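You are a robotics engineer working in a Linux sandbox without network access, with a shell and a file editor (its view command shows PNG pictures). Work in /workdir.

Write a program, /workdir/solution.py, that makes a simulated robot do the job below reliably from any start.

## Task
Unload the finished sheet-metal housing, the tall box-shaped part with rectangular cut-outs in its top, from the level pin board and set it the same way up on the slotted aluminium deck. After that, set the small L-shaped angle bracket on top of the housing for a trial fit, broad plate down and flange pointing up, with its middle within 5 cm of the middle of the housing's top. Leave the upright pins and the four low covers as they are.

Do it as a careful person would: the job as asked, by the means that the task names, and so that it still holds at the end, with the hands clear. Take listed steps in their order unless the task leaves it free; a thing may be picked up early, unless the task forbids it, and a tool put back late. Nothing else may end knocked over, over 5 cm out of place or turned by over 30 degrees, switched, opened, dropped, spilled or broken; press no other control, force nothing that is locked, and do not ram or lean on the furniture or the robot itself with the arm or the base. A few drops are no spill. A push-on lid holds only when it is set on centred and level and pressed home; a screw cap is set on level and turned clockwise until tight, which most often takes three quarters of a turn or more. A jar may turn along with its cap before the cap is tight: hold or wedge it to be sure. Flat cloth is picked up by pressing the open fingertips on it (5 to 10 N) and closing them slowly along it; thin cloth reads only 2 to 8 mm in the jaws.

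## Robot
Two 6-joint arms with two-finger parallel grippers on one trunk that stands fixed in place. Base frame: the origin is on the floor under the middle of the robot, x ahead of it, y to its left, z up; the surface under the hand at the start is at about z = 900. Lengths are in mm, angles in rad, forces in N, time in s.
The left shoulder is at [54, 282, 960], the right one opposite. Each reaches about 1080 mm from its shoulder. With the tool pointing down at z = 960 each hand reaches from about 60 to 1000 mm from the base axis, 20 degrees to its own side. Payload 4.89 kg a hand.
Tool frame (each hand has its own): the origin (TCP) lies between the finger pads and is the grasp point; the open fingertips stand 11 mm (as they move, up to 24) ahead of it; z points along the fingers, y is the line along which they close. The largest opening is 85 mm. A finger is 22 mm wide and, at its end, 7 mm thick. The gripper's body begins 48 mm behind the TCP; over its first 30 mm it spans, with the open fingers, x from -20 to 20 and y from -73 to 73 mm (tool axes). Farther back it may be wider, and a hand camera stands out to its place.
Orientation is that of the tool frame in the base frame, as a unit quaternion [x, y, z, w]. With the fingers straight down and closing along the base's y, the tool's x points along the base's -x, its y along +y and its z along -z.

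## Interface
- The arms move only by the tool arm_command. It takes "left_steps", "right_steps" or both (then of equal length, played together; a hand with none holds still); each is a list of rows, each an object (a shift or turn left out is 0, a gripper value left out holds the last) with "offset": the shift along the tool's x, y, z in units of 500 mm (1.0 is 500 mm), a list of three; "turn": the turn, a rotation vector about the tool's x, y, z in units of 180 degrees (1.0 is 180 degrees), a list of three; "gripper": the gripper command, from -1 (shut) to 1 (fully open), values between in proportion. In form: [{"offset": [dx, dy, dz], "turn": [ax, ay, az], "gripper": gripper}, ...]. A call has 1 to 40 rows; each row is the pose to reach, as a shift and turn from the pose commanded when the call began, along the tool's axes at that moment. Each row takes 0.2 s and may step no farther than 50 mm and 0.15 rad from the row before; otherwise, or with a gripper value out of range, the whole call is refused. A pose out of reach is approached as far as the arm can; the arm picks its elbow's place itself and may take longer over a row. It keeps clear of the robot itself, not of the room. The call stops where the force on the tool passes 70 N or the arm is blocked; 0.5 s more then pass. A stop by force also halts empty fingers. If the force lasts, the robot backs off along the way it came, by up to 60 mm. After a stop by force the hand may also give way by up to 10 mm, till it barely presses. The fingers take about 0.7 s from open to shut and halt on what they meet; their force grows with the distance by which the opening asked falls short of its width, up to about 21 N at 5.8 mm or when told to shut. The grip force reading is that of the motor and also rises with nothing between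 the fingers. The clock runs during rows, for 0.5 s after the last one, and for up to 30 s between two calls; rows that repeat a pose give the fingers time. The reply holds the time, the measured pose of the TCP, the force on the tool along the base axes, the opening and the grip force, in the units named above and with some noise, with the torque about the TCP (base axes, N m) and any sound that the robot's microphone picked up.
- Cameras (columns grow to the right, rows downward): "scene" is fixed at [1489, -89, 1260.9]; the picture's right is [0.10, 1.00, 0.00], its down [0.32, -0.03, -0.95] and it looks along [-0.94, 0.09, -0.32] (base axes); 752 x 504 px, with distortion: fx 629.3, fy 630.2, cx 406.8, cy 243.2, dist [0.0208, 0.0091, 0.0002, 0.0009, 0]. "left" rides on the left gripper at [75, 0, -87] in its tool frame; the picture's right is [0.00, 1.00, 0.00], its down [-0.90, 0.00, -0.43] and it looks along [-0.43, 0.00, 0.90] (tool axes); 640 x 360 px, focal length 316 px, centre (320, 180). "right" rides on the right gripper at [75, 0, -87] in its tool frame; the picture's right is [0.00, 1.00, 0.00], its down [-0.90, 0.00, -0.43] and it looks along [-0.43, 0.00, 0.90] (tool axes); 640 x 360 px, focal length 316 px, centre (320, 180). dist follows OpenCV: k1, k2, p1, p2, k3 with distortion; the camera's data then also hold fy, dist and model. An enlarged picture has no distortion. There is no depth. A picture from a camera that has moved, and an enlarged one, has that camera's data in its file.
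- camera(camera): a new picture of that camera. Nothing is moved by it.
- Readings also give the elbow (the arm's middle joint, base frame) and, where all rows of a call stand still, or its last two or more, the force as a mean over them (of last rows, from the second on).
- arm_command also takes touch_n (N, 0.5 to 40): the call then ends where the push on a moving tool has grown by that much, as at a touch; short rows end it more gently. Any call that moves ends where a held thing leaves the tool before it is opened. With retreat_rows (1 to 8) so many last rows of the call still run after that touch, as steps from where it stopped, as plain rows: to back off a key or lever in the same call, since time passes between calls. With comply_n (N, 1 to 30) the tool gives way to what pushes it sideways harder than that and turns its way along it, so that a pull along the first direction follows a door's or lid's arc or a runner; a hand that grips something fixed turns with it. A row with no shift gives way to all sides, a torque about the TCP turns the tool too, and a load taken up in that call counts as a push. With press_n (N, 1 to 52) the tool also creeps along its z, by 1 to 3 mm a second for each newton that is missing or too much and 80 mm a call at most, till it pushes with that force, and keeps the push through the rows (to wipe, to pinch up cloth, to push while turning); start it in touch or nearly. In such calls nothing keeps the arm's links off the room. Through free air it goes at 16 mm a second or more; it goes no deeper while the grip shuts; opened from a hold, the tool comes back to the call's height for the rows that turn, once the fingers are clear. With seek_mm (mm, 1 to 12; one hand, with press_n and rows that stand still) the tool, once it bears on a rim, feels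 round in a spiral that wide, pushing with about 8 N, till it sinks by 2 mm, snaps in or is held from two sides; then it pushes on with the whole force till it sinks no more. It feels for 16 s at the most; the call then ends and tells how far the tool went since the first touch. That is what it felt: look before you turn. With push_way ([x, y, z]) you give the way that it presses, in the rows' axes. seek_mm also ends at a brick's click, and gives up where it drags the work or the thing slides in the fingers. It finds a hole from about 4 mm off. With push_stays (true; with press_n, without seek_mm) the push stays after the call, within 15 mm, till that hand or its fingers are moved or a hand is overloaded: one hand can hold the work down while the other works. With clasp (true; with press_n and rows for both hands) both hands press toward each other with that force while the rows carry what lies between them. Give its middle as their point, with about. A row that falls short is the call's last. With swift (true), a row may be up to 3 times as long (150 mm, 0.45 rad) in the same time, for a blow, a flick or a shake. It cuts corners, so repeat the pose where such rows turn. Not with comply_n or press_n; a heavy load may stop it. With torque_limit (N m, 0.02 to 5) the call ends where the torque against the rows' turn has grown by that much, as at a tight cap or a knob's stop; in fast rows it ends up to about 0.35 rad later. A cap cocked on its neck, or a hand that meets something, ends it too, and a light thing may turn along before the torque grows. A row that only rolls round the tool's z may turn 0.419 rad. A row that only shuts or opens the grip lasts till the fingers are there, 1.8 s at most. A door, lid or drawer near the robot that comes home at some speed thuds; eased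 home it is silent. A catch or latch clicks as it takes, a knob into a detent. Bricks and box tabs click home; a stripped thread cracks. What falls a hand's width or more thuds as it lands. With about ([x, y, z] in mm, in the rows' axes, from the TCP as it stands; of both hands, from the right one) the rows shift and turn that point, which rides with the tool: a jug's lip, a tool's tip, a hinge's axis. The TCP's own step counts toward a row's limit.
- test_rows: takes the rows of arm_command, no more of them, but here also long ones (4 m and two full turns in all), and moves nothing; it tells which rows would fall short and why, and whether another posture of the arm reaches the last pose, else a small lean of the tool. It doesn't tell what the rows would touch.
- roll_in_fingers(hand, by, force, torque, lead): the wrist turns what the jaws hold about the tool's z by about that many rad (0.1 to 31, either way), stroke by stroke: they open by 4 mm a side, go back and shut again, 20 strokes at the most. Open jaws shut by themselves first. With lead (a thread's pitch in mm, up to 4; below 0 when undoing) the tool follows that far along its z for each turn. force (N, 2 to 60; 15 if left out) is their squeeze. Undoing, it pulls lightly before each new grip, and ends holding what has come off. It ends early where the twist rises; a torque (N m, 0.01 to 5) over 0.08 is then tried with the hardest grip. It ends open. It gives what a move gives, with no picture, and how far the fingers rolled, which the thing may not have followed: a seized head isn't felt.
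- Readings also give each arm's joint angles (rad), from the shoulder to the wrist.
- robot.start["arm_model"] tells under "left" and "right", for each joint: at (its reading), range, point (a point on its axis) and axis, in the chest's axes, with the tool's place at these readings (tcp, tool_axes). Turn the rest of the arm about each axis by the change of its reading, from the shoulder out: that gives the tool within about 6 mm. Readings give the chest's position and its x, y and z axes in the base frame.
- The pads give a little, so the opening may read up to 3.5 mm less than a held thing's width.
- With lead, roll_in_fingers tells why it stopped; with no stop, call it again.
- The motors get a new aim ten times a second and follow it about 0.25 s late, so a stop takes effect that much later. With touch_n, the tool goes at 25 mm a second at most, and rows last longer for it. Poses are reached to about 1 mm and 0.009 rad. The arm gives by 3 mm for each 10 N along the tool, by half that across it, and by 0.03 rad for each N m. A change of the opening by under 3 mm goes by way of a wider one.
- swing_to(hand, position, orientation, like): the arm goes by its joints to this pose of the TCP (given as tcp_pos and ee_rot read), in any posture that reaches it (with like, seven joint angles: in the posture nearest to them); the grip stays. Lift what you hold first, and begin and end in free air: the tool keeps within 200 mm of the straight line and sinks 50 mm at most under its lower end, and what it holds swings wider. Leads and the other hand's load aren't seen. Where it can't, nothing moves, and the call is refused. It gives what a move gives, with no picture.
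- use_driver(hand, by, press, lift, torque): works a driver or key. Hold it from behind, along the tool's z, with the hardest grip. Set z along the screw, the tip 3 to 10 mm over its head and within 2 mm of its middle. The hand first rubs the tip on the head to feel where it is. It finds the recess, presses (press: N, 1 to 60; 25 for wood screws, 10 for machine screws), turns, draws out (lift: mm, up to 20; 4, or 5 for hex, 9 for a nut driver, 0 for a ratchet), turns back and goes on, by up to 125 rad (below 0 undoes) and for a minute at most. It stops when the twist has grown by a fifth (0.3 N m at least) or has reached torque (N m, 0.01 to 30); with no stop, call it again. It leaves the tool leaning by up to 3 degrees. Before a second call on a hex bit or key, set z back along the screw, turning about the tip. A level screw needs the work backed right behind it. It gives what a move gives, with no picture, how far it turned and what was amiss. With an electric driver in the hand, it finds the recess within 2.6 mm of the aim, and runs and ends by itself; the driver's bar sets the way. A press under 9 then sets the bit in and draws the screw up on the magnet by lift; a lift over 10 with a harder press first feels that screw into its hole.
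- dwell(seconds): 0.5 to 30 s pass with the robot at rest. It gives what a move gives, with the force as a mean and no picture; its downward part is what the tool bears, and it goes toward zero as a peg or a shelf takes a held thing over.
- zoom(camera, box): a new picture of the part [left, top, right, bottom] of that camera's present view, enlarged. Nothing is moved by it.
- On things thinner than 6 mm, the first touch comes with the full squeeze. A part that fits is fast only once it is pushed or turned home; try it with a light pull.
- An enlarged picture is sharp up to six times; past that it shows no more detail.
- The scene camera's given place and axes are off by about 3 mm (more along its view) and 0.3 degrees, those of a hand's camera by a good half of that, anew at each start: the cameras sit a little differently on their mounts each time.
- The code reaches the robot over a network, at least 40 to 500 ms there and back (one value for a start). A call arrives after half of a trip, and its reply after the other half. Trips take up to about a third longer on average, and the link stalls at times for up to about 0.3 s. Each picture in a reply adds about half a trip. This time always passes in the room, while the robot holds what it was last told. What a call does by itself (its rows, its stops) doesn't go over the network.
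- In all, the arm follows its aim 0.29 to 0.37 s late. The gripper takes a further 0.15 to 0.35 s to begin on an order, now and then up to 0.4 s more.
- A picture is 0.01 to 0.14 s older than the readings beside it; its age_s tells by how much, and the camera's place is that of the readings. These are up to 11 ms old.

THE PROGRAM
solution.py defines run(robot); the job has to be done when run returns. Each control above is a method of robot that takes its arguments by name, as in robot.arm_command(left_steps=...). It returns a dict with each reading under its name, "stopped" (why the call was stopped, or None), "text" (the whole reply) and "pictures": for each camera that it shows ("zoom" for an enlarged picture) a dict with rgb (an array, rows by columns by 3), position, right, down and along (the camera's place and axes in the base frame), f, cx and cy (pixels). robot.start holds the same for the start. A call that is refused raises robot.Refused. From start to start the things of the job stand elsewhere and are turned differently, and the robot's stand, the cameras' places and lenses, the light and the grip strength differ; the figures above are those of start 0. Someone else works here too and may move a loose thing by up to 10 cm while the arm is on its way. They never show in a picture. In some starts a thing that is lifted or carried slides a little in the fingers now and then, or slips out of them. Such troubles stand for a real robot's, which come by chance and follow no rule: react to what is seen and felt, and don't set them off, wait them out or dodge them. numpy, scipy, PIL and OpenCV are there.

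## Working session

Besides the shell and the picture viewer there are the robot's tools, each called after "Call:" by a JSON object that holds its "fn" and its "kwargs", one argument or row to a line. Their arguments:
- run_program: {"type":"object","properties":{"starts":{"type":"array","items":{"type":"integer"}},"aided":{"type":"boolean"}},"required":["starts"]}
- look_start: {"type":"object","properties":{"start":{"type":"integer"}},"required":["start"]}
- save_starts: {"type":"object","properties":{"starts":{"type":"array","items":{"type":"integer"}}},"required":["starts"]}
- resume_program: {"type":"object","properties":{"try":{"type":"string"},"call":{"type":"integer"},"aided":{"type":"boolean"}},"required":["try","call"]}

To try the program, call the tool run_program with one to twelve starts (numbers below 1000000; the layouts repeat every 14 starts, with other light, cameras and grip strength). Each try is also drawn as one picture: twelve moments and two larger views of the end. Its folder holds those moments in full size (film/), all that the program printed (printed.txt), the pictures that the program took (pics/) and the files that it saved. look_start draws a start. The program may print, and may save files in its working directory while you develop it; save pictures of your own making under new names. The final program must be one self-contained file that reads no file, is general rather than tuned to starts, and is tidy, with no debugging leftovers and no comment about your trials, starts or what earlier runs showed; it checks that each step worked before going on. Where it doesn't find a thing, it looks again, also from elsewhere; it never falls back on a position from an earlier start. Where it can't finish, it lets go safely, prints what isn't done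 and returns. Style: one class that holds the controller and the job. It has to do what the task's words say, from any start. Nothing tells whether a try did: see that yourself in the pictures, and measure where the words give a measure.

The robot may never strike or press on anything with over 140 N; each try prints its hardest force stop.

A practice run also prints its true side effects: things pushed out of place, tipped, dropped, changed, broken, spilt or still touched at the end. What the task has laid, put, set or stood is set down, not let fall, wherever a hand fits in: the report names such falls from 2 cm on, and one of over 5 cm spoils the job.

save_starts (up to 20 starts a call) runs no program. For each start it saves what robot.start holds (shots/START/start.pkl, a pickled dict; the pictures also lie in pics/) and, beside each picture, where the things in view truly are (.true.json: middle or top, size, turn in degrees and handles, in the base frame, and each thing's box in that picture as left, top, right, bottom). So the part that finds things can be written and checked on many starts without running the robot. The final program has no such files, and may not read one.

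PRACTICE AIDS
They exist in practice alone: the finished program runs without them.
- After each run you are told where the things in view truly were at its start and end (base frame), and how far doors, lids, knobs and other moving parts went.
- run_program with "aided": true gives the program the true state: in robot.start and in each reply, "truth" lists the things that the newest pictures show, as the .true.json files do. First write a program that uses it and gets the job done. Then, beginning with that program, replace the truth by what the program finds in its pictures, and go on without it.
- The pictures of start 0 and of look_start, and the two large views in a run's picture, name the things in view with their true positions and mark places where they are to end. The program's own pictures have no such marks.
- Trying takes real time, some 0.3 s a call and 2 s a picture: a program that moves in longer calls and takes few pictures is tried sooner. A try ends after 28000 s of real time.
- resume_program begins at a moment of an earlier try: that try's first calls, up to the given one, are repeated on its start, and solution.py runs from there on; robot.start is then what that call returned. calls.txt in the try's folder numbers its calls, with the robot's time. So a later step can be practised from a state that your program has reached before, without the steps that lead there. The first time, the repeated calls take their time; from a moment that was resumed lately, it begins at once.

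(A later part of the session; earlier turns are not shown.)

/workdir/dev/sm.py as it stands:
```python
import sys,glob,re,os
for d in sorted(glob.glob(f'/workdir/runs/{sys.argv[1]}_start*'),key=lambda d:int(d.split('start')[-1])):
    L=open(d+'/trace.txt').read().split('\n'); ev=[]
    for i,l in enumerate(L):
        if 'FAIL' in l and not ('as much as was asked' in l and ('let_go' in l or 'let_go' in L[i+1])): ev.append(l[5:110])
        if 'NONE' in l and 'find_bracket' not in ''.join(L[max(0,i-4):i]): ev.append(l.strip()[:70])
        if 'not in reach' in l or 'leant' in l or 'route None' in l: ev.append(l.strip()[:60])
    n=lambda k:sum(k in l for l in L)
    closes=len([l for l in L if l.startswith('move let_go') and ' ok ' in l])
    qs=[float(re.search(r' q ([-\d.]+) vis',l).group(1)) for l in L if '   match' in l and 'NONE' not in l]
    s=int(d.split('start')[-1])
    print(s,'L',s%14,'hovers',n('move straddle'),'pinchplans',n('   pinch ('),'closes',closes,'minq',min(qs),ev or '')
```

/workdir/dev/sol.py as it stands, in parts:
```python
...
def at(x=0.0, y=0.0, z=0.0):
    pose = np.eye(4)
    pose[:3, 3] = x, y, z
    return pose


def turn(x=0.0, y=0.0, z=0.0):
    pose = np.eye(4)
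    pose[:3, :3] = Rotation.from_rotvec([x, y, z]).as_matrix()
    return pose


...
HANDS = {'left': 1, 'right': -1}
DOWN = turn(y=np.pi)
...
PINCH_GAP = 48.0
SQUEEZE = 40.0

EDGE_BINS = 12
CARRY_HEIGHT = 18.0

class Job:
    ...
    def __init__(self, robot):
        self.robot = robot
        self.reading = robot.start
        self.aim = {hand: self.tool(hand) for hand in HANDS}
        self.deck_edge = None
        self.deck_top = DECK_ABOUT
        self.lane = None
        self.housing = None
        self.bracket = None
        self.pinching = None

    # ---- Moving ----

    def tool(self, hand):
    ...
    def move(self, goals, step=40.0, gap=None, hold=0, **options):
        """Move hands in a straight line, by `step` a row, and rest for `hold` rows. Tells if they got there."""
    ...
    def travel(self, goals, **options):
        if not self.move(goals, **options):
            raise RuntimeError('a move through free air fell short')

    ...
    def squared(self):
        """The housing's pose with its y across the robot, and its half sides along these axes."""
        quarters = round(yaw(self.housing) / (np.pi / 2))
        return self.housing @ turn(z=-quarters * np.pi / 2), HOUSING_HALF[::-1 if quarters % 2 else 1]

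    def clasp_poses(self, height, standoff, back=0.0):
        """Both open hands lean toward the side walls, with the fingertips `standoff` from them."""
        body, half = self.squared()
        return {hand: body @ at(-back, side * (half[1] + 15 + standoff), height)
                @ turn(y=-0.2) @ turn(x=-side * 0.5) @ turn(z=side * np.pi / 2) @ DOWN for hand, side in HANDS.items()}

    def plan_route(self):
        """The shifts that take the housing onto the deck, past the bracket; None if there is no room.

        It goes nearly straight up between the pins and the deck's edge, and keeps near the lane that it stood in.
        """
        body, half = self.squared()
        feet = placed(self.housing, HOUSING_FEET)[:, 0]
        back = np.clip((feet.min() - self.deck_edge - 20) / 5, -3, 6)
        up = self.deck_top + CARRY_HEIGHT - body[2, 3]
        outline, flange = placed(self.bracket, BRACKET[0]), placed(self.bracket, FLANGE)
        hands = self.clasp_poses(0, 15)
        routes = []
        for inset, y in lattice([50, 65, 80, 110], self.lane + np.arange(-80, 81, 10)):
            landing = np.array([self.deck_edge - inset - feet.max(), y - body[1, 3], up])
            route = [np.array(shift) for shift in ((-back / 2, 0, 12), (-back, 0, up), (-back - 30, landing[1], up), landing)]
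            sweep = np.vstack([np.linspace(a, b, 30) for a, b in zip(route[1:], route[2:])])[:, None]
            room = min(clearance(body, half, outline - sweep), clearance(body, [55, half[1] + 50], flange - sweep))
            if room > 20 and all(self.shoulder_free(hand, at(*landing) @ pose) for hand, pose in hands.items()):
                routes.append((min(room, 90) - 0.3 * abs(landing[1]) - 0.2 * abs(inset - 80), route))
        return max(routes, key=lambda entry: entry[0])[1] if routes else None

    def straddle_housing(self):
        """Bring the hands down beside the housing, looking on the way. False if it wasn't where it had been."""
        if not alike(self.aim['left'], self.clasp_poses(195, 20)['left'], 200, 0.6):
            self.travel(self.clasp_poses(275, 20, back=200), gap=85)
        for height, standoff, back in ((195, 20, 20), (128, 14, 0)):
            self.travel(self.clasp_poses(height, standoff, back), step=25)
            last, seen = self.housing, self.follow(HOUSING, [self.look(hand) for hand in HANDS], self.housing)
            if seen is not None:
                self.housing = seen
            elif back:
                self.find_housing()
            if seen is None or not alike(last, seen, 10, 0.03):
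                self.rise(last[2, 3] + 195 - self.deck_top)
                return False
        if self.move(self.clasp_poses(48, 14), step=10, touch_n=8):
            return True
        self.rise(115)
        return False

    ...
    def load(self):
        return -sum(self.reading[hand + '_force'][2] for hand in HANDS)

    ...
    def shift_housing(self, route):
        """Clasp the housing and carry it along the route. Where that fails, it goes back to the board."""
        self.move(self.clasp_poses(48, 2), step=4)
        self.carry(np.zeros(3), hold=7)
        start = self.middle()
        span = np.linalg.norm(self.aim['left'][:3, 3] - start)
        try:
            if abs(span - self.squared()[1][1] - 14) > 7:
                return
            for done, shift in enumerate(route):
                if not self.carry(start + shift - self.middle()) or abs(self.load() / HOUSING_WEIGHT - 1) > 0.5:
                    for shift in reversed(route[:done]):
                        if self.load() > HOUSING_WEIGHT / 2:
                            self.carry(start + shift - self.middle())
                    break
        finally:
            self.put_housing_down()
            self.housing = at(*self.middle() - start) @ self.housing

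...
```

```bash
cd /workdir; sed -n 266,312p dev/sol.py; cat runs/010_start101/trace.txt | cut -c1-260 | head -60; ls runs/010_start101; cat dev/kin.py
```

```text
            return None
        best = trials[0] * unit
        return guess @ at(*best[:3]) @ turn(*best[3:])

    def search(self, part, views, middle, half_x, half_y):
        """Find a part that stands level anywhere in an area, at about the height of the area's middle."""
        pose = self.match(part, views, middle, [half_x, half_y, 0, 0, 0, np.pi])
        return None if pose is None else self.match(part, views, pose, [17, 17, 25, 0, 0, 0.1])

    def follow(self, part, views, last):
        """Find a part again near where it last stood. The bracket's plate looks much the same either way round."""
        return self.match(part, views, last, [125, 125, 7, 0, 0, np.pi if part is BRACKET else 0.5])

    def far_edge(self, views):
        """The x at which the deck's bright bars end."""
        x = max(view['position'][0] for view in views) + np.arange(20.0, 380.0)
        strips = []
        for view in views:
            spots = lattice(x, view['position'][1] + np.arange(-150, 150, 3), [self.deck_top]) - view['position']
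            spots = spots @ view['axes'].T
            pixels = np.float32(spots[:, :2] / spots[:, 2:] * view['f'] + [view['cx'], view['cy']])
            strips.append(cv2.remap(view['grey'], pixels.reshape(len(x), -1, 2), None, cv2.INTER_LINEAR))
        profile = grey_closing(np.percentile(np.hstack(strips), 30, axis=1), 17)
        brightest = np.maximum.accumulate(profile)
        dark = (profile < 0.55 * brightest) & (brightest > 50)
        return x[dark.argmax()] if dark.any() else None

    def find_housing(self):
        """Look over the pin board and the deck's far edge; if need be, from other places."""
        self.rise(200)
        for x, y, tilt in ((620, 30, -0.15), (680, -70, -0.2), (560, 100, -0.1), (480, 0, 0.1)):
            self.move({hand: at(x, y + side * 190, self.deck_top + 370) @ turn(y=tilt) @ DOWN
                       for hand, side in HANDS.items()}, gap=85)
            views = [self.look(hand) for hand in HANDS]
            self.deck_edge = self.deck_edge or self.far_edge(views)
            if self.deck_edge is None:
                continue
            for middle in (at(self.deck_edge + 220, y, BOARD_ABOUT), at(self.deck_edge - 220, y, self.deck_top)):
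                self.housing = self.search(HOUSING, views, middle, 130, 250)
                if self.housing is not None:
                    return
        raise RuntimeError('the housing was not found')

    def find_bracket(self):
        """Look over the deck, and over the housing if it stands there; if need be, from other places."""
        self.rise(200)
        for y, height in ((260, 400), (170, 300), (330, 330)):
move find_housing t 1.6 ok   | l [619.6, 218.1, 1268.7] F[-0.3, -0.5, 0.1] g85.3 q0.127 | r [621.0, -160.9, 1270.3] F[0.1, -0.4, 0.1] g85.1 q0.227
   far_edge 762.6
   match H 2 ([936.6, 9.0, 825.0], [0.0, 0.0, -0.2]) q 0.27 vis 1.00 3.3s pic 1
   match H 2 ([940.6, 10.5, 819.0], [0.0, 0.0, 0.0]) q 0.35 vis 1.00 0.3s pic 1
move find_bracket t 7.3 ok   | l [562.8, 262.5, 1300.9] F[-0.4, -0.8, 1.0] g85.3 q0.044 | r [562.0, -259.7, 1299.2] F[0.1, 0.1, -0.4] g85.1 q0.049
   match B 1 ([536.6, -440.9, 900.0], [0.0, 0.0, 159.4]) q 0.23 vis 1.00 0.8s pic 2
   match B 1 ([537.5, -442.8, 895.0], [0.0, 0.0, 159.4]) q 0.24 vis 1.00 0.1s pic 2
move confirm_bracket t 10.3 ok   | r [557.2, -330.4, 1150.8] F[0.1, 0.3, 0.5] g85.1 q-0.084
   match B 2 ([537.2, -442.2, 896.0], [0.0, 0.0, 159.4]) q 0.25 vis 1.00 0.3s pic 3
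   route [[-3.0, 0.0, 12.0], [-6.0, 0.0, 95.0], [-36.0, 0.0, 95.0], [-382.0, 0.0, 95.0]] 0.0s
move straddle_housing t 14.5 ok   | l [740.7, 195.3, 1093.5] F[0.0, 0.1, -0.4] g85.3 q-0.04 | r [741.3, -172.6, 1094.4] F[-1.2, -0.2, 1.5] g85.1 q-0.003
move straddle_housing t 16.9 ok   | l [919.2, 195.9, 1014.3] F[0.1, -0.2, -0.8] g85.3 q-0.033 | r [920.3, -176.4, 1012.4] F[0.3, 0.0, 0.8] g85.1 q-0.007
   match H 2 ([937.6, 13.0, 821.0], [0.0, 0.0, -0.2]) q 0.36 vis 0.92 0.6s pic 5
move straddle_housing t 19.5 ok   | l [938.5, 191.4, 948.9] F[0.1, -0.4, 0.3] g85.3 q-0.026 | r [936.7, -165.5, 949.1] F[0.4, 0.0, 0.0] g85.1 q0.005
   match H 2 ('NONE', [911.0, 49.0, 822.0]) q 0.35 vis 0.49 0.8s pic 7
move rise t 22.2 ok   | l [939.7, 192.5, 1015.6] F[-0.9, -0.5, 0.2] g85.3 q-0.028 | r [936.3, -166.2, 1017.2] F[0.7, -0.3, 0.0] g85.1 q0.005
   route [[-3.0, 0.0, 12.0], [-6.0, 0.0, 93.0], [-36.0, -2.0, 93.0], [-380.0, -2.0, 93.0]] 0.0s
move straddle_housing t 23.3 ok   | l [917.8, 196.8, 1016.7] F[-0.1, -0.2, 0.0] g85.3 q-0.033 | r [916.6, -172.3, 1015.3] F[-0.2, -0.4, -0.2] g85.1 q-0.003
   match H 2 ([911.3, 48.6, 821.5], [0.0, 0.0, 0.9]) q 0.36 vis 0.84 0.8s pic 9
   route [[-0.0, 0.0, 12.0], [-0.0, 0.0, 92.0], [-30.0, 2.0, 92.0], [-355.0, 2.0, 92.0]] 0.1s
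move straddle_housing t 25.9 ok   | l [887.8, 234.6, 1015.9] F[-0.2, -0.4, -0.4] g85.3 q-0.084 | r [894.2, -136.3, 1016.6] F[0.5, 0.4, -0.3] g85.1 q0.042
   match H 2 ([911.3, 48.6, 822.0], [0.0, 0.0, 0.9]) q 0.36 vis 0.93 0.8s pic 11
move straddle_housing t 28.6 ok   | l [909.1, 226.2, 950.8] F[-0.3, -0.3, 0.0] g85.3 q-0.07 | r [914.5, -128.6, 949.3] F[0.4, -0.6, 0.6] g85.1 q0.049
   match H 2 ([910.7, 49.1, 821.0], [0.0, 0.0, 1.2]) q 0.33 vis 0.71 1.2s pic 13
move straddle_housing t 34.0 FAIL stopped in row 9 (left hand): the force on the tool changed by as much as was asked; the c [('stopped in row 9 (left hand)', "the force on the tool changed by as much as was asked; the commanded pose now lies on the row's line
move rise t 36.2 ok   | l [907.5, 227.7, 1009.3] F[-0.8, 1.2, 0.1] g85.3 q-0.072 | r [914.5, -130.7, 1010.1] F[-0.6, 0.6, -0.2] g85.1 q0.047
   route [[-0.0, 0.0, 12.0], [-0.0, 0.0, 93.0], [-30.0, 1.0, 93.0], [-355.0, 1.0, 93.0]] 0.0s
move straddle_housing t 37.4 ok   | l [885.5, 234.4, 1016.3] F[0.1, -0.1, -0.2] g85.3 q-0.082 | r [894.5, -136.3, 1017.4] F[0.4, -0.5, -0.8] g85.1 q0.042
   match H 2 ([911.3, 48.6, 822.0], [0.0, 0.0, 0.9]) q 0.37 vis 0.93 0.6s pic 15
move straddle_housing t 39.9 ok   | l [909.4, 227.1, 950.9] F[0.9, 0.9, -0.1] g85.3 q-0.072 | r [913.6, -130.5, 949.8] F[-0.4, -0.5, 0.0] g85.1 q0.047
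   match H 2 ([911.3, 48.1, 822.0], [0.0, 0.0, 1.2]) q 0.33 vis 0.71 1.1s pic 17
move straddle_housing t 45.5 FAIL stopped in row 9 (left hand): the force on the tool changed by as much as was asked; the c [('stopped in row 9 (left hand)', "the force on the tool changed by as much as was asked; the commanded pose now lies on the row's line
move rise t 47.5 ok   | l [907.7, 228.2, 1009.0] F[-0.3, 0.6, -0.4] g85.3 q-0.07 | r [916.3, -129.5, 1011.4] F[-0.7, 0.1, -0.5] g85.1 q0.049
   route [[-0.0, 0.0, 12.0], [-0.0, 0.0, 92.0], [-30.0, 2.0, 92.0], [-356.0, 2.0, 92.0]] 0.0s
move straddle_housing t 48.7 ok   | l [886.7, 231.6, 1017.4] F[-0.2, -0.1, 0.1] g85.3 q-0.077 | r [893.6, -137.2, 1016.6] F[-0.6, 0.0, -0.1] g85.1 q0.04
   match H 2 ([911.3, 48.1, 822.0], [0.0, 0.0, 0.9]) q 0.37 vis 0.93 0.6s pic 19
move straddle_housing t 51.2 ok   | l [909.5, 227.7, 950.4] F[-0.3, 0.4, -0.7] g85.3 q-0.072 | r [915.4, -131.3, 950.3] F[-1.0, -0.4, -0.3] g85.1 q0.045
   match H 2 ([911.3, 48.6, 821.0], [0.0, 0.0, 0.9]) q 0.34 vis 0.69 0.8s pic 21
move straddle_housing t 56.6 FAIL stopped in row 9 (left hand): the force on the tool changed by as much as was asked; the c [('stopped in row 9 (left hand)', "the force on the tool changed by as much as was asked; the commanded pose now lies on the row's line
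move rise t 58.7 ok   | l [909.8, 227.6, 1009.2] F[-0.2, -0.6, 0.0] g85.3 q-0.072 | r [913.0, -129.8, 1011.5] F[-0.4, 0.5, -0.5] g85.1 q0.049
   route [[-0.0, 0.0, 12.0], [-0.0, 0.0, 93.0], [-30.0, 2.0, 93.0], [-355.0, 2.0, 93.0]] 0.0s
move straddle_housing t 59.7 ok   | l [887.3, 233.1, 1016.6] F[-0.5, 0.1, 1.1] g85.3 q-0.08 | r [893.9, -137.1, 1016.7] F[-0.7, 0.2, -1.2] g85.1 q0.04
   match H 2 ([911.3, 48.6, 821.0], [0.0, 0.0, 0.9]) q 0.36 vis 0.93 0.8s pic 23
move straddle_housing t 62.4 ok   | l [907.2, 225.1, 950.1] F[-0.1, -0.1, -0.4] g85.3 q-0.068 | r [915.2, -130.1, 948.1] F[0.4, 0.4, -0.7] g85.1 q0.047
   match H 2 ([911.3, 48.6, 821.5], [0.0, 0.0, 1.2]) q 0.35 vis 0.68 0.7s pic 25
move straddle_housing t 67.3 FAIL stopped in row 9 (left hand): the force on the tool changed by as much as was asked; the c [('stopped in row 9 (left hand)', "the force on the tool changed by as much as was asked; the commanded pose now lies on the row's line
move rise t 69.1 ok   | l [908.5, 228.1, 1009.7] F[0.1, 0.2, -0.2] g85.3 q-0.072 | r [914.3, -131.6, 1011.6] F[0.1, 0.6, 0.7] g85.1 q0.045
   route [[-0.0, 0.0, 12.0], [-0.0, 0.0, 92.0], [-30.0, 2.0, 92.0], [-356.0, 2.0, 92.0]] 0.0s
move straddle_housing t 70.1 ok   | l [887.8, 234.3, 1016.3] F[-0.6, 0.6, -1.0] g85.3 q-0.082 | r [895.0, -136.2, 1016.9] F[0.1, 0.0, -0.3] g85.1 q0.042
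   match H 2 ([911.3, 48.1, 821.5], [0.0, 0.0, 0.9]) q 0.37 vis 0.93 0.7s pic 27
move straddle_housing t 72.8 ok   | l [908.9, 226.8, 949.9] F[-0.6, -0.1, -0.1] g85.3 q-0.07 | r [913.9, -131.9, 950.5] F[0.0, 0.1, -0.3] g85.1 q0.045
   match H 2 ([911.3, 48.6, 821.0], [0.0, 0.0, 0.9]) q 0.34 vis 0.70 0.9s pic 29
move straddle_housing t 78.0 FAIL stopped in row 9 (left hand): the force on the tool changed by as much as was asked; the c [('stopped in row 9 (left hand)', "the force on the tool changed by as much as was asked; the commanded pose now lies on the row's line
move rise t 80.0 ok   | l [906.6, 227.3, 1011.0] F[0.5, -0.1, 0.2] g85.3 q-0.07 | r [915.0, -129.0, 1011.4] F[0.4, -0.4, 0.2] g85.1 q0.049
   route [[-0.0, 0.0, 12.0], [-0.0, 0.0, 93.0], [-30.0, 2.0, 93.0], [-355.0, 2.0, 93.0]] 0.0s
move straddle_housing t 81.1 ok   | l [889.2, 232.4, 1014.5] F[0.1, -1.0, -0.2] g85.3 q-0.079 | r [893.9, -136.7, 1016.2] F[-0.7, -0.1, -0.4] g85.1 q0.04
   match H 2 ([911.3, 48.1, 822.0], [0.0, 0.0, 0.9]) q 0.38 vis 0.93 0.9s pic 31
move straddle_housing t 83.9 ok   | l [906.8, 227.9, 949.3] F[0.3, 0.3, -0.2] g85.3 q-0.072 | r [913.5, -130.3, 951.4] F[-0.8, -0.4, -0.1] g85.1 q0.047
   match H 2 ([911.3, 48.6, 821.0], [0.0, 0.0, 0.9]) q 0.32 vis 0.70 0.9s pic 33
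move straddle_housing t 89.2 FAIL stopped in row 9 (left hand): the force on the tool changed by as much as was asked; the c [('stopped in row 9 (left hand)', "the force on the tool changed by as much as was asked; the commanded pose now lies on the row's line
calls.txt
film
film.png
log.pkl
pics
printed.txt
solution.py
trace.txt
import numpy as np,pickle
from scipy.spatial.transform import Rotation as Rot
M=pickle.load(open('/workdir/shots/0/start.pkl','rb'))['arm_model']
def fk(h,q,pts=False):
    m=M[h]; R=np.eye(3); t=np.zeros(3); P=[];A=[]
    for a,pt,ax,qq in zip(m['at'],m['point'],m['axis'],q):
        pt=np.array(pt);ax=np.array(ax)
        P.append(R@pt+t+[0,0,960]);A.append(R@ax)
        if not ax.any(): continue
        r=Rot.from_rotvec(ax/np.linalg.norm(ax)*(qq-a)).as_matrix()
        t=R@(pt-r@pt)+t; R=R@r
    p=R@np.array(m['tcp'])+t+[0,0,960]; T=R@np.array(m['tool_axes']).T
    return (p,T,np.array(P),np.array(A)) if pts else (p,T)
def ik(h,p,R,q=None):
    m=M[h]; q=np.array(m['at'] if q is None else q,float); lo,hi=np.array(m['range']).T
    for i in range(150):
        p0,T,P,A=fk(h,q,True)
        e=np.r_[p-p0,300*Rot.from_matrix(R@T.T).as_rotvec()]
        if np.linalg.norm(e)<.2: break
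        J=np.vstack([np.cross(A,p0-P).T,300*A.T])
        dq=J.T@np.linalg.solve(J@J.T+100*np.eye(6),e)
        dq*=min(1,.3/np.abs(dq).max())
        q=np.clip(q+dq,lo,hi)
    return q,np.linalg.norm(e)
```

View /workdir/runs/010_start101/film.png

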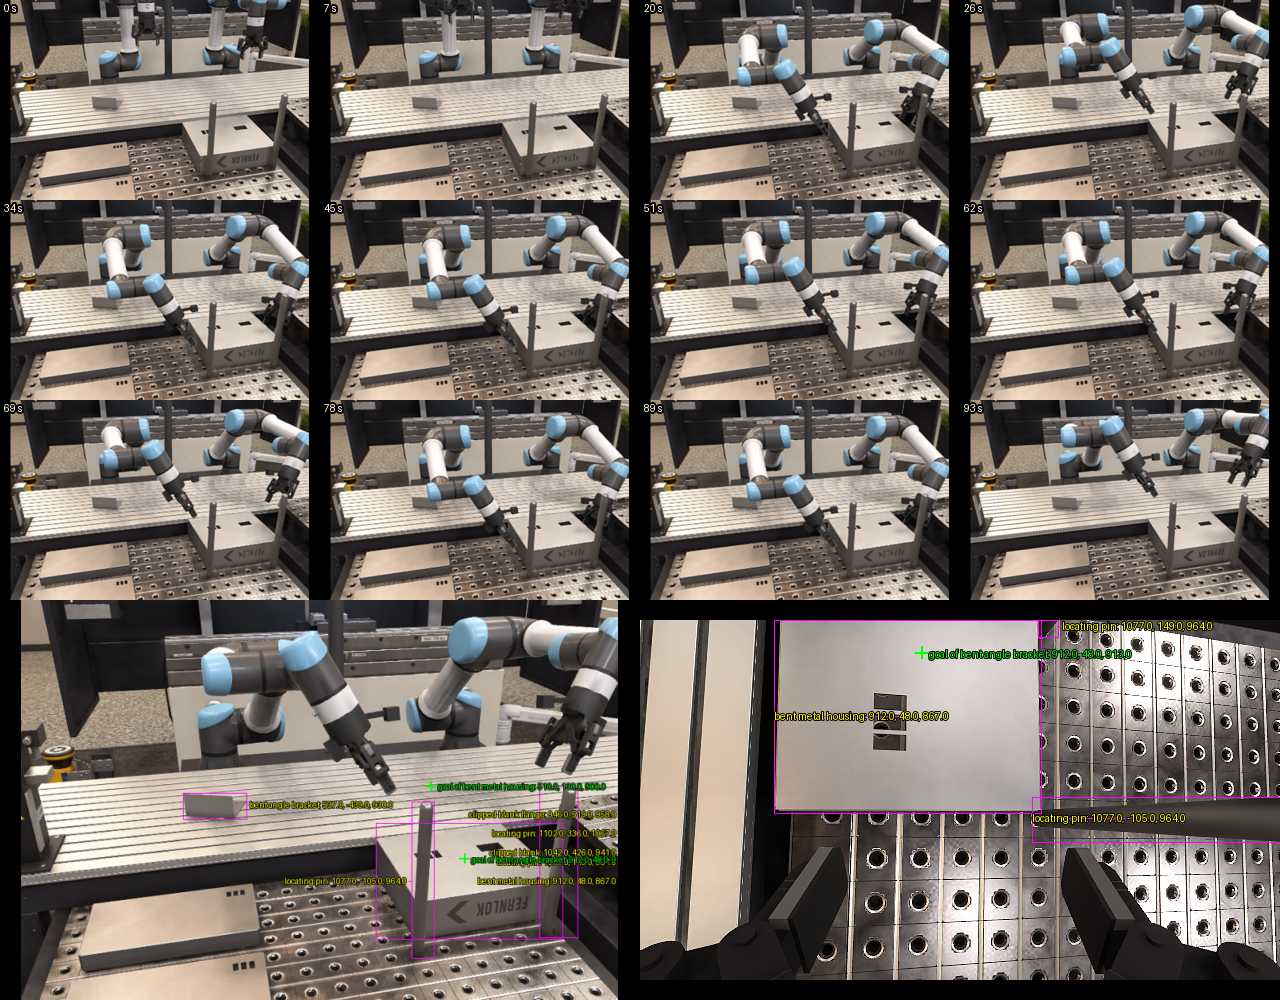

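```bash
cd /workdir; sed -n 306,332p dev/sol.py; python3 - <<'E'
import json,glob
for s in range(14):
    try: t=json.load(open(glob.glob(f'shots/{s}/pics/*scene*.true.json')[0]))
    except Exception as e: print(s,e); continue
    if s==3: print(json.dumps(t)[:3500])
E
```

```text
                    return
        raise RuntimeError('the housing was not found')

    def find_bracket(self):
        """Look over the deck, and over the housing if it stands there; if need be, from other places."""
        self.rise(200)
        for y, height in ((260, 400), (170, 300), (330, 330)):
            for back, tilt in ((200, 0.1), (320, 0.25)):
                self.move({hand: at(self.deck_edge - back, side * y, self.deck_top + height) @ turn(y=tilt) @ DOWN
                           for hand, side in HANDS.items()}, gap=85)
                for hand in ('right', 'left'):
                    view = self.look(hand)
                    areas = [(at(self.deck_edge - DECK_DEPTH / 2, view['position'][1], self.deck_top), 250, 330)]
                    if self.unloaded():
                        areas.append((self.housing @ at(z=HOUSING_HEIGHT), *HOUSING_HALF))
                    for area in areas:
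                        self.bracket = self.search(BRACKET, [view], *area)
                        if self.bracket is not None and self.confirm_bracket(view):
                            return
        raise RuntimeError('the bracket was not found')

    def confirm_bracket(self, first_view):
        """A second view from close by, which also tells the height of what the bracket stands on."""
        x, y, z = self.bracket[:3, 3]
        hand = 'left' if y > 0 else 'right'
        y = HANDS[hand] * np.clip(abs(y), 100, 330)
        self.move({hand: at(x + 20, y, max(z + 200, self.deck_top + 250)) @ turn(y=0.15) @ DOWN})
{"time_s": 0.0, "things": [{"name": "bent metal housing", "centre": [939.0, 13.0, 867.0], "size": [300.0, 248.0, 85.0], "yaw": 90.0, "tilt": 0, "foot_top_z": [825.0, 910.0], "box": [466, 246, 674, 352]}, {"name": "slotted aluminium deck", "top": [510.0, 130.0, 900.0], "size": [1640.0, 440.0], "yaw": 90.0}, {"name": "bent angle bracket", "centre": [537.0, -439.0, 930.0], "size": [100.0, 120.0, 60.0], "yaw": 159.0, "tilt": 0, "foot_top_z": [900.0, 960.0], "box": [338, 346, 450, 454]}]}
```

```bash
cd /workdir; cp dev/sol.py dev/sol_v1.py; python3 - <<'E'
s=open('dev/sol.py').read()
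def rep(a,b):
    global s
    assert s.count(a)==1,(s.count(a),a)
    s=s.replace(a,b)
rep("""SQUEEZE = 40.0
""","""SQUEEZE = 40.0
# How far each hand leans toward the housing's wall, and how high it bears on it: as a rule, and in a tight place.
STANCES = {'left': ((0.3, 48), (0.1, 66)), 'right': ((0.5, 48), (0.35, 60))}
""")
rep("""        self.pinching = None

    # ---- Moving""","""        self.pinching = None
        self.cramped = dict.fromkeys(HANDS, False)

    # ---- Moving""")
rep('''    def clasp_poses(self, height, standoff, back=0.0):
        """Both open hands lean toward the side walls, with the fingertips `standoff` from them."""
        body, half = self.squared()
        return {hand: body @ at(-back, side * (half[1] + 15 + standoff), height)
                @ turn(y=-0.2) @ turn(x=-side * 0.5) @ turn(z=side * np.pi / 2) @ DOWN for hand, side in HANDS.items()}
''','''    def beside_wall(self, hand, lean, height, standoff, back=0.0):
        """An open hand that leans toward its side wall of the housing, with the fingertips `standoff` from it."""
        body, half = self.squared()
        side, tips = HANDS[hand], 11 * (np.sin(lean) + np.cos(lean))
        return (body @ at(-back, side * (half[1] + tips + standoff), height)
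                @ turn(y=-0.2) @ turn(x=-side * lean) @ turn(z=side * np.pi / 2) @ DOWN)

    def hover_poses(self, height, standoff, back):
        return {hand: self.beside_wall(hand, 0.5, height, standoff, back) for hand in HANDS}

    def clasp_poses(self, standoff):
        return {hand: self.beside_wall(hand, *STANCES[hand][self.cramped[hand]], standoff) for hand in HANDS}
''')
rep("hands = self.clasp_poses(0, 15)","hands = self.clasp_poses(15)")
rep("self.clasp_poses(195, 20)['left']","self.hover_poses(195, 20, 0)['left']")
rep("self.clasp_poses(275, 20, back=200)","self.hover_poses(275, 20, 200)")
rep("self.travel(self.clasp_poses(height, standoff, back), step=25)","self.travel(self.hover_poses(height, standoff, back), step=25)")
rep('''        if self.move(self.clasp_poses(48, 14), step=10, touch_n=8):
            return True
''','''        if self.move(self.clasp_poses(14), step=10, touch_n=8):
            return True
        for hand in HANDS:
            self.cramped[hand] ^= f'{hand} hand' in (self.reading['stopped'] or '')
''')
rep('''looking on the way. False if it wasn't where it had been."""''','''looking on the way.

        False if it wasn't where it had been, or if a hand met something; that hand then changes its stance.
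        """''')
rep("self.move(self.clasp_poses(48, 2), step=4)","self.move(self.clasp_poses(2), step=4)")
open('dev/sol.py','w').write(s)
E
cat dev/sol.py dev/trace.py > solution.py; grep -m2 FAIL runs/010_start101/trace.txt | cut -c1-700
```

```text
move straddle_housing t 34.0 FAIL stopped in row 9 (left hand): the force on the tool changed by as much as was asked; the c [('stopped in row 9 (left hand)', "the force on the tool changed by as much as was asked; the commanded pose now lies on the row's line, as far along as the tool got")] | l [908.1, 227.7, 888.4] F[-1.2, -1.3, 2.0] g85.3 q-0.07 goal [907.1, 228.0, 869.0] | r [913.4, -130.9, 885.8] F[-0.6, -0.5, 0.1] g85.1 q0.047 goal [914.4, -129.9, 869.0]
move straddle_housing t 45.5 FAIL stopped in row 9 (left hand): the force on the tool changed by as much as was asked; the c [('stopped in row 9 (left hand)', "the force on the tool changed by as much as was asked; the commanded pose now lies on the row's line, as far along as the tool got")] | l [908.1, 225.7, 883.5] F[0.5, -0.4, 0.8] g85.3 q-0.066 goal [907.6, 227.1, 870.0] | r [915.9, -130.4, 882.2] F[0.4, 0.4, -0.7] g85.1 q0.047 goal [914.9, -130.9, 870.0]
```

Call:
{"fn": "run_program", "kwargs": {
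  "starts": [101,5,11]
}}

```text
start 101: the program ran to its end; ended at 111 s after 57 calls; force stops 0; side effects: none; picture: runs/011_start101/film.png
truly, at the start (base frame, mm): bent metal housing middle [939.0, 13.0, 867.0], turned 90.0 degrees; slotted aluminium deck top [510.0, 130.0, 900.0], turned 90.0 degrees; bent angle bracket middle [537.0, -439.0, 930.0], turned 159.0 degrees; clipped blank flange middle [946.0, 519.0, 958.0], turned to -0.0 degrees (shut -100.0, open 100.0)
truly, at the end (base frame, mm): bent metal housing middle [560.0, 11.0, 942.0], turned 90.0 degrees; bent angle bracket middle [559.0, 10.0, 1015.0], turned 159.0 degrees
truly, parts that move: clipped blank flange turns from -100 (shut) to 100 (open) degrees: -0 at the start, -0 to -0 on the way, -0 at the end; gauge probe slides from 0 (shut) to 28 (open) mm: -0 at the start, -0 to -0 on the way, -0 at the end
Done: the housing stands on the deck, with the bracket 3 mm from the middle of its top.

start 5: the program ran to its end; ended at 216 s after 140 calls; force stops 0; side effects: none; picture: runs/011_start5/film.png
truly, at the start (base frame, mm): bent metal housing middle [939.0, 63.0, 867.0], turned 90.0 degrees; slotted aluminium deck top [510.0, 180.0, 900.0], turned 90.0 degrees; bent angle bracket middle [631.0, -233.0, 930.0], turned 148.0 degrees
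truly, at the end (base frame, mm): bent metal housing middle [558.0, 82.0, 942.0], turned 91.0 degrees; bent angle bracket middle [558.0, 86.0, 1015.0], turned 149.0 degrees
truly, parts that move: clipped blank flange turns from -100 (shut) to 100 (open) degrees: -0 at the start, -0 to -0 on the way, -0 at the end
Done: the housing stands on the deck, with the bracket 4 mm from the middle of its top.

start 11: the program ran to its end; ended at 105 s after 57 calls; force stops 0; side effects: none; picture: runs/011_start11/film.png
truly, at the start (base frame, mm): bent metal housing middle [939.0, 113.0, 867.0], turned 90.0 degrees; slotted aluminium deck top [510.0, 230.0, 900.0], turned 90.0 degrees; bent angle bracket middle [660.0, -124.0, 930.0], turned -30.0 degrees
truly, at the end (base frame, mm): bent metal housing middle [563.0, 192.0, 942.0], turned 90.0 degrees; bent angle bracket middle [560.0, 191.0, 1015.0], turned -30.0 degrees
truly, parts that move: clipped blank flange turns from -100 (shut) to 100 (open) degrees: -0 at the start, -0 to -0 on the way, -0 at the end
Done: the housing stands on the deck, with the bracket 3 mm from the middle of its top.
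```

```bash
cd /workdir; python3 dev/sm.py 011; cut -c1-200 runs/011_start5/trace.txt | sed -n 10,200p | grep -v "^move carry t" | cut -c1-170 | head -120
```

```text
5 L 5 hovers 7 pinchplans 6 closes 6 minq 0.26 ["match H 2 ('NONE', [902.0, -16.0, 823.0]) q 0.27 vis 0.43 1.1s pic 7", 'carry_bracket t 124.8 FAIL stopped in row 4 (right hand): the held thing left the tool; the commanded pos', 'carry_bracket t 181.9 FAIL stopped in row 4 (right hand): the held thing left the tool; the commanded pos']
11 L 11 hovers 4 pinchplans 1 closes 1 minq 0.24 
101 L 3 hovers 4 pinchplans 1 closes 1 minq 0.15 
   route [[-3.0, 0.0, 12.0], [-6.0, 0.0, 92.0], [-36.0, 20.0, 92.0], [-379.0, 20.0, 92.0]] 0.0s
move straddle_housing t 14.3 ok   | l [738.9, 248.1, 1097.3] F[-0.2, -0.2, 0.1] g85.0 q-0.124 | r [737.5, -122.0, 1098.3] F[0.4, 0.4, 0.0] g85.2 q0.075
move straddle_housing t 16.7 ok   | l [918.3, 247.1, 1018.0] F[0.2, 0.3, 1.4] g85.0 q-0.094 | r [918.4, -121.3, 1017.8] F[0.6, 0.2, 0.7] g85.2 q0.059
   match H 2 ([938.1, 65.5, 821.0], [0.0, 0.0, -0.2]) q 0.35 vis 0.94 0.8s pic 5
move straddle_housing t 19.4 ok   | l [938.9, 244.6, 948.4] F[-0.1, -0.3, -0.9] g85.0 q-0.091 | r [937.2, -113.1, 949.3] F[0.9, -0.2, 0.0] g85.2 q0.068
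   match H 2 ('NONE', [902.0, -16.0, 823.0]) q 0.27 vis 0.43 1.1s pic 7
move rise t 22.4 ok   | l [938.2, 244.5, 1015.9] F[-0.1, 0.2, -0.2] g85.0 q-0.089 | r [937.4, -113.4, 1015.1] F[0.1, 0.8, -0.8] g85.2 q0.068
   route [[-3.0, 0.0, 12.0], [-6.0, 0.0, 93.0], [-36.0, 17.0, 93.0], [-379.0, 17.0, 93.0]] 0.0s
move straddle_housing t 23.5 ok   | l [918.7, 250.7, 1015.9] F[0.5, -0.2, 0.0] g85.0 q-0.099 | r [917.0, -120.8, 1015.4] F[-0.6, -0.1, 0.8] g85.2 q0.059
   match H 2 ([901.3, -19.8, 822.0], [0.0, 0.0, 1.2]) q 0.30 vis 0.77 0.8s pic 9
   route [[1.0, 0.0, 12.0], [2.0, 0.0, 92.0], [-28.0, 102.0, 92.0], [-345.0, 102.0, 92.0]] 0.0s
move straddle_housing t 26.4 ok   | l [877.9, 165.0, 1016.8] F[-0.8, 0.1, 0.3] g85.0 q0.007 | r [885.8, -204.8, 1018.2] F[0.4, 0.6, -0.3] g85.2 q-0.047
   match H 2 ([901.7, -19.3, 822.0], [0.0, 0.0, 0.9]) q 0.35 vis 0.94 0.7s pic 11
move straddle_housing t 29.1 ok   | l [898.5, 159.6, 951.0] F[0.7, -0.5, 0.9] g85.0 q0.014 | r [904.4, -197.5, 949.9] F[0.8, 0.3, -0.3] g85.2 q-0.037
   match H 2 ([901.7, -19.8, 822.5], [0.0, 0.0, 1.2]) q 0.35 vis 0.71 0.8s pic 13
move straddle_housing t 34.4 ok   | l [898.4, 157.1, 869.7] F[0.2, -0.4, -0.2] g85.0 q0.073 | r [905.2, -199.2, 869.8] F[-0.2, 0.3, 0.0] g85.2 q-0.038
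   route [[1.0, 0.0, 12.0], [2.0, 0.0, 92.0], [-28.0, 102.0, 92.0], [-345.0, 102.0, 92.0]] 0.0s
move shift_housing t 36.1 ok   | l [898.0, 146.5, 870.9] F[0.0, -0.2, 0.1] g85.0 q0.087 | r [905.4, -187.3, 870.3] F[-0.3, -0.6, -0.4] g85.2 q-0.023
move move t 56.1 ok   | l [712.8, 245.1, 963.1] F[-1.4, 40.9, -4.6] g85.6 q-0.038 | r [719.9, -82.2, 962.2] F[0.7, -41.3, -5.1] g85.2 q0.145
move move t 63.0 ok   | l [553.8, 245.3, 962.4] F[-0.3, 40.8, -4.8] g85.6 q-0.054 | r [561.7, -81.9, 963.2] F[-0.1, -39.4, -3.0] g85.2 q0.19
move put_housing_down t 79.6 ok   | l [552.6, 246.6, 944.4] F[0.3, -0.4, 0.2] g85.1 q-0.07 | r [560.1, -82.8, 944.3] F[0.7, 0.4, 0.0] g85.2 q0.18
move put_housing_down t 81.4 ok   | l [553.7, 258.6, 946.1] F[0.5, -0.3, 0.1] g85.1 q-0.098 | r [562.8, -95.5, 945.4] F[-0.6, 0.1, -0.6] g85.2 q0.154
move rise t 83.7 ok   | l [553.5, 258.0, 1102.5] F[0.8, 0.2, 1.5] g85.1 q-0.096 | r [562.4, -94.6, 1102.5] F[-0.4, -0.2, -0.3] g85.2 q0.155
   match H 2 ([557.9, 85.7, 896.2], [0.0, 0.0, 1.6]) q 0.32 vis 0.90 0.9s pic 15
move stand_by t 88.6 ok   | l [593.2, 471.5, 1226.0] F[-0.1, -0.3, 0.1] g85.1 q-0.349 | r [594.2, -200.8, 1227.2] F[0.0, 0.4, 0.4] g85.2 q0.154
   pinch ([670.0, -259.8, 934.0], [-87.3, 157.4, 0.0]) lean [0.0, 0.0, -1.0] 0.0
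move pinch_bracket t 91.4 ok   | r [670.0, -259.9, 1058.7] F[0.3, 0.1, 0.5] g48.5 q0.042
   match B 1 ([630.4, -234.5, 898.0], [0.0, 0.0, 148.6]) q 0.35 vis 1.00 0.4s pic 16
move pinch_bracket t 93.5 ok   | r [672.4, -259.8, 991.5] F[0.7, -0.1, -0.4] g48.5 q0.042
   match B 1 ([630.3, -233.8, 898.0], [0.0, 0.0, 148.0]) q 0.37 vis 0.88 0.6s pic 17
move pinch_bracket t 97.4 ok   | r [671.4, -259.7, 936.1] F[-0.4, -0.3, -0.9] g48.5 q0.04
move pinch_bracket t 99.6 ok   | r [671.3, -259.8, 936.2] F[0.6, 0.2, -0.1] g1.8 q0.04
move pinch_bracket t 101.0 ok   | r [672.0, -260.5, 953.3] F[0.5, 0.2, -0.3] g1.8 q0.04
move carry_bracket t 102.7 ok   | r [657.2, -190.8, 954.3] F[-0.1, -0.9, 0.6] g1.8 q0.155
   match B 1 ([609.0, -175.4, 898.3], [0.2, 0.5, 148.2]) q 0.27 vis 0.80 0.4s pic 18
move let_go t 104.6 FAIL stopped in row 3 (right hand): the force on the tool changed by as much as was asked; the  [('stopped in row 3 (right hand)', "the force on the t
move let_go t 106.8 ok   | r [656.5, -191.0, 954.2] F[-0.8, 0.2, -0.9] g47.9 q0.155
move move_bracket t 108.3 ok   | r [656.8, -191.2, 993.9] F[-0.7, -1.3, -0.1] g47.9 q0.155
move rise t 109.7 ok   | r [656.9, -190.8, 1066.0] F[-0.7, -0.2, -0.5] g47.9 q0.155
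   match B 1 ([608.6, -175.2, 897.0], [0.0, 0.0, 148.6]) q 0.29 vis 1.00 0.4s pic 19
   pinch ([650.4, -200.7, 935.0], [-88.0, 157.0, 0.0]) lean [0.0, 0.0, -1.0] 0.0
move pinch_bracket t 111.5 ok   | r [650.2, -201.0, 1060.0] F[-0.2, 0.4, -0.1] g47.9 q0.14
   match B 1 ([609.8, -177.1, 901.5], [0.0, 0.0, 148.0]) q 0.28 vis 1.00 0.4s pic 20
move pinch_bracket t 113.6 ok   | r [651.1, -202.8, 995.7] F[0.2, 0.4, 0.6] g47.9 q0.138
   match B 1 ([609.6, -176.4, 900.5], [0.0, 0.0, 148.0]) q 0.33 vis 0.90 0.4s pic 21
move pinch_bracket t 117.4 ok   | r [651.1, -201.7, 938.8] F[-0.1, 0.7, -1.1] g47.9 q0.14
move pinch_bracket t 119.6 ok   | r [651.3, -202.6, 938.7] F[0.3, 0.2, 0.3] g1.9 q0.138
move pinch_bracket t 121.0 ok   | r [651.3, -203.0, 956.0] F[-0.5, -0.2, -1.1] g1.9 q0.138
move carry_bracket t 122.1 ok   | r [648.0, -188.6, 956.6] F[-0.6, -0.8, -1.6] g1.9 q0.161
   match B 1 ([607.2, -161.4, 915.6], [0.1, 0.6, 148.2]) q 0.28 vis 0.68 0.4s pic 22
move carry_bracket t 124.8 FAIL stopped in row 4 (right hand): the held thing left the tool; the commanded pose is now the [('stopped in row 4 (right hand)', 'the held th
move let_go t 126.8 ok   | r [649.4, -188.2, 1044.1] F[0.6, 0.0, 0.0] g47.6 q0.161
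move move_bracket t 128.2 ok   | r [648.3, -188.6, 1083.9] F[0.3, -0.6, 1.1] g47.6 q0.161
   match B 1 ([608.2, -163.6, 900.5], [0.0, 0.0, 148.0]) q 0.28 vis 1.00 0.4s pic 23
   pinch ([649.7, -189.6, 938.5], [-87.3, 157.4, 0.0]) lean [0.0, 0.0, -1.0] 0.0
move pinch_bracket t 130.1 ok   | r [650.5, -189.7, 1063.7] F[-0.3, 0.3, -0.3] g47.6 q0.159
   match B 1 ([608.6, -163.9, 901.5], [0.0, 0.0, 148.0]) q 0.27 vis 1.00 0.5s pic 24
move pinch_bracket t 132.3 ok   | r [649.6, -189.0, 995.6] F[-0.1, 0.0, -0.4] g47.6 q0.159
   match B 1 ([607.1, -162.4, 898.0], [0.0, 0.0, 148.6]) q 0.34 vis 0.91 0.5s pic 25
move pinch_bracket t 136.2 ok   | r [650.2, -188.2, 935.4] F[-0.2, -0.3, -0.3] g47.6 q0.161
move pinch_bracket t 138.4 ok   | r [649.0, -188.0, 936.7] F[-0.3, 0.4, 0.3] g2.0 q0.161
move pinch_bracket t 139.8 ok   | r [648.8, -188.3, 953.9] F[0.0, -0.7, -0.7] g2.0 q0.161
move carry_bracket t 140.8 ok   | r [648.9, -188.3, 953.9] F[-0.6, -1.0, -1.2] g2.0 q0.161
   match B 1 ([607.1, -162.7, 897.9], [0.0, -0.2, 148.7]) q 0.28 vis 0.73 0.3s pic 26
move let_go t 142.6 FAIL stopped in row 3 (right hand): the force on the tool changed by as much as was asked; the  [('stopped in row 3 (right hand)', "the force on the t
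move let_go t 144.5 ok   | r [648.9, -188.3, 953.8] F[0.4, -0.4, 0.5] g47.8 q0.161
move move_bracket t 145.9 ok   | r [648.7, -188.3, 993.6] F[-0.2, 0.7, 0.4] g47.8 q0.161
move rise t 147.3 ok   | r [647.8, -187.6, 1066.8] F[0.3, 0.1, 0.6] g47.8 q0.162
   match B 1 ([606.2, -162.2, 896.5], [0.0, 0.0, 148.6]) q 0.30 vis 1.00 0.6s pic 27
   pinch ([648.0, -187.8, 934.5], [-88.0, 157.0, 0.0]) lean [0.0, 0.0, -1.0] 0.0
move pinch_bracket t 149.3 ok   | r [647.6, -187.6, 1059.5] F[0.1, -0.7, -0.5] g47.8 q0.162
   match B 1 ([608.1, -164.0, 900.5], [0.0, 0.0, 148.6]) q 0.30 vis 1.00 0.6s pic 28
move pinch_bracket t 151.6 ok   | r [651.4, -190.2, 994.6] F[0.5, 0.4, -0.3] g47.8 q0.157
   match B 1 ([608.3, -164.6, 901.5], [0.0, 0.0, 148.6]) q 0.33 vis 0.91 0.6s pic 29
move pinch_bracket t 155.5 ok   | r [650.4, -189.5, 938.4] F[-0.2, 0.6, -0.4] g47.8 q0.159
move pinch_bracket t 157.6 ok   | r [649.6, -190.8, 939.8] F[0.9, 0.5, 0.1] g1.8 q0.157
move pinch_bracket t 159.0 ok   | r [650.1, -189.3, 957.6] F[-0.2, 0.2, 0.3] g3.4 q0.159
move carry_bracket t 160.1 ok   | r [650.8, -190.9, 957.6] F[0.0, -0.1, -0.6] g2.3 q0.157
   match B 1 ([609.8, -164.0, 898.1], [0.0, -0.2, 148.7]) q 0.28 vis 0.73 0.3s pic 30
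move let_go t 161.9 FAIL stopped in row 3 (right hand): the force on the tool changed by as much as was asked; the  [('stopped in row 3 (right hand)', "the force on the t
move let_go t 164.1 ok   | r [650.8, -190.9, 957.6] F[0.1, -0.3, 0.8] g48.2 q0.157
move move_bracket t 165.7 ok   | r [650.1, -191.0, 997.0] F[0.3, 0.2, -0.4] g48.2 q0.157
move rise t 167.1 ok   | r [650.1, -191.1, 1065.5] F[0.2, 0.2, 0.2] g48.2 q0.155
   match B 1 ([610.2, -164.3, 899.5], [0.0, 0.0, 149.1]) q 0.28 vis 1.00 0.4s pic 31
   pinch ([652.2, -189.5, 937.5], [-88.8, 156.6, 0.0]) lean [0.0, 0.0, -1.0] 0.0
move pinch_bracket t 168.9 ok   | r [652.1, -189.6, 1062.7] F[-0.2, -0.1, 0.0] g48.2 q0.159
   match B 1 ([610.8, -165.3, 901.0], [0.0, 0.0, 149.1]) q 0.28 vis 1.00 0.4s pic 32
move pinch_bracket t 170.9 ok   | r [653.8, -190.4, 995.3] F[-0.3, 0.3, -0.2] g48.2 q0.157
   match B 1 ([611.1, -164.8, 901.5], [0.0, 0.0, 148.6]) q 0.33 vis 0.90 0.4s pic 33
move pinch_bracket t 174.7 ok   | r [652.3, -189.2, 940.2] F[0.5, -0.6, -0.4] g48.2 q0.159
move pinch_bracket t 176.8 ok   | r [652.9, -191.0, 939.1] F[0.0, 0.0, 0.2] g1.9 q0.155
move pinch_bracket t 178.4 ok   | r [652.9, -190.9, 956.6] F[0.4, -0.2, -0.6] g1.9 q0.155
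move carry_bracket t 179.5 ok   | r [652.6, -190.0, 958.6] F[0.1, 0.2, -1.0] g1.9 q0.157
   match B 1 ([611.3, -163.6, 917.6], [0.1, 0.6, 148.7]) q 0.33 vis 0.68 0.3s pic 34
move carry_bracket t 181.9 FAIL stopped in row 4 (right hand): the held thing left the tool; the commanded pose is now the [('stopped in row 4 (right hand)', 'the held th
move let_go t 184.1 ok   | r [653.0, -190.1, 1041.6] F[-0.1, -0.1, -0.5] g48.3 q0.157
move move_bracket t 185.6 ok   | r [652.7, -190.3, 1082.2] F[0.3, 0.3, 0.5] g48.3 q0.157
   match B 1 ([612.2, -165.9, 900.5], [0.0, 0.0, 148.0]) q 0.29 vis 1.00 0.4s pic 35
   pinch ([653.8, -191.8, 938.5], [-87.3, 157.4, 0.0]) lean [0.0, 0.0, -1.0] 0.0
move pinch_bracket t 187.3 ok   | r [653.3, -191.8, 1062.8] F[-0.1, -1.7, 0.3] g48.3 q0.154
   match B 1 ([611.0, -163.9, 896.0], [0.0, 0.0, 148.6]) q 0.28 vis 1.00 0.4s pic 36
move pinch_bracket t 189.4 ok   | r [653.8, -189.6, 990.4] F[-0.6, 0.0, 0.2] g48.3 q0.157
   match B 1 ([611.3, -163.5, 896.5], [0.0, 0.0, 148.6]) q 0.34 vis 0.90 0.4s pic 37
move pinch_bracket t 193.2 ok   | r [653.8, -188.5, 934.3] F[-0.2, -0.3, -0.3] g48.3 q0.159
move pinch_bracket t 195.2 ok   | r [652.9, -188.9, 934.0] F[-0.2, 0.0, 2.0] g2.4 q0.159
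move pinch_bracket t 196.8 ok   | r [652.7, -189.0, 952.7] F[0.1, -0.1, 0.1] g2.4 q0.159
move carry_bracket t 197.9 ok   | r [652.8, -188.9, 952.5] F[0.6, -0.9, -1.3] g2.4 q0.159
   match B 1 ([610.7, -163.8, 916.5], [-0.1, -0.1, 148.7]) q 0.31 vis 0.66 0.4s pic 38
move carry_bracket t 200.4 ok   | r [652.8, -189.4, 1044.1] F[-0.6, 0.3, -0.8] g2.4 q0.159
move carry_bracket t 203.6 ok   | r [599.7, 59.1, 1045.4] F[0.1, 0.3, -0.4] g2.4 q0.539
   match B 1 ([557.9, 84.6, 1009.9], [0.1, 0.6, 148.7]) q 0.27 vis 0.66 0.4s pic 39
move move t 207.3 FAIL stopped in row 12 (right hand): the force on the tool changed by as much as was asked; the [('stopped in row 12 (right hand)', "the force on the to
move let_go t 207.3 FAIL stopped in row 12 (right hand): the force on the tool changed by as much as was asked; the [('stopped in row 12 (right hand)', "the force on the 
move let_go t 209.3 ok   | r [599.2, 59.8, 1019.0] F[0.7, -0.4, 0.4] g48.4 q0.539
move move_bracket t 210.8 ok   | r [599.3, 59.6, 1059.0] F[0.0, 0.2, 0.5] g48.4 q0.539
move rise t 212.4 ok   | r [599.7, 58.8, 1151.3] F[0.0, 0.1, 0.9] g48.4 q0.539
   match B 1 ([558.0, 82.9, 987.8], [0.0, 0.0, 148.6]) q 0.31 vis 1.00 0.5s pic 40
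move fit_bracket t 215.8 ok   | l [568.0, 275.5, 1220.9] F[0.8, -0.5, 0.0] g85.1 q-0.093 | r [566.8, -103.7, 1220.5] F[-0.5, -0.5, 0.9] g84.7 q0.222
   match H 2 ([558.0, 81.7, 897.8], [0.0, 0.0, 1.4]) q 0.29 vis 0.91 0.6s pic 42
   match B 2 ([557.3, 85.6, 983.8], [0.0, 0.0, 148.6]) q 0.29 vis 1.00 0.4s pic 42
```

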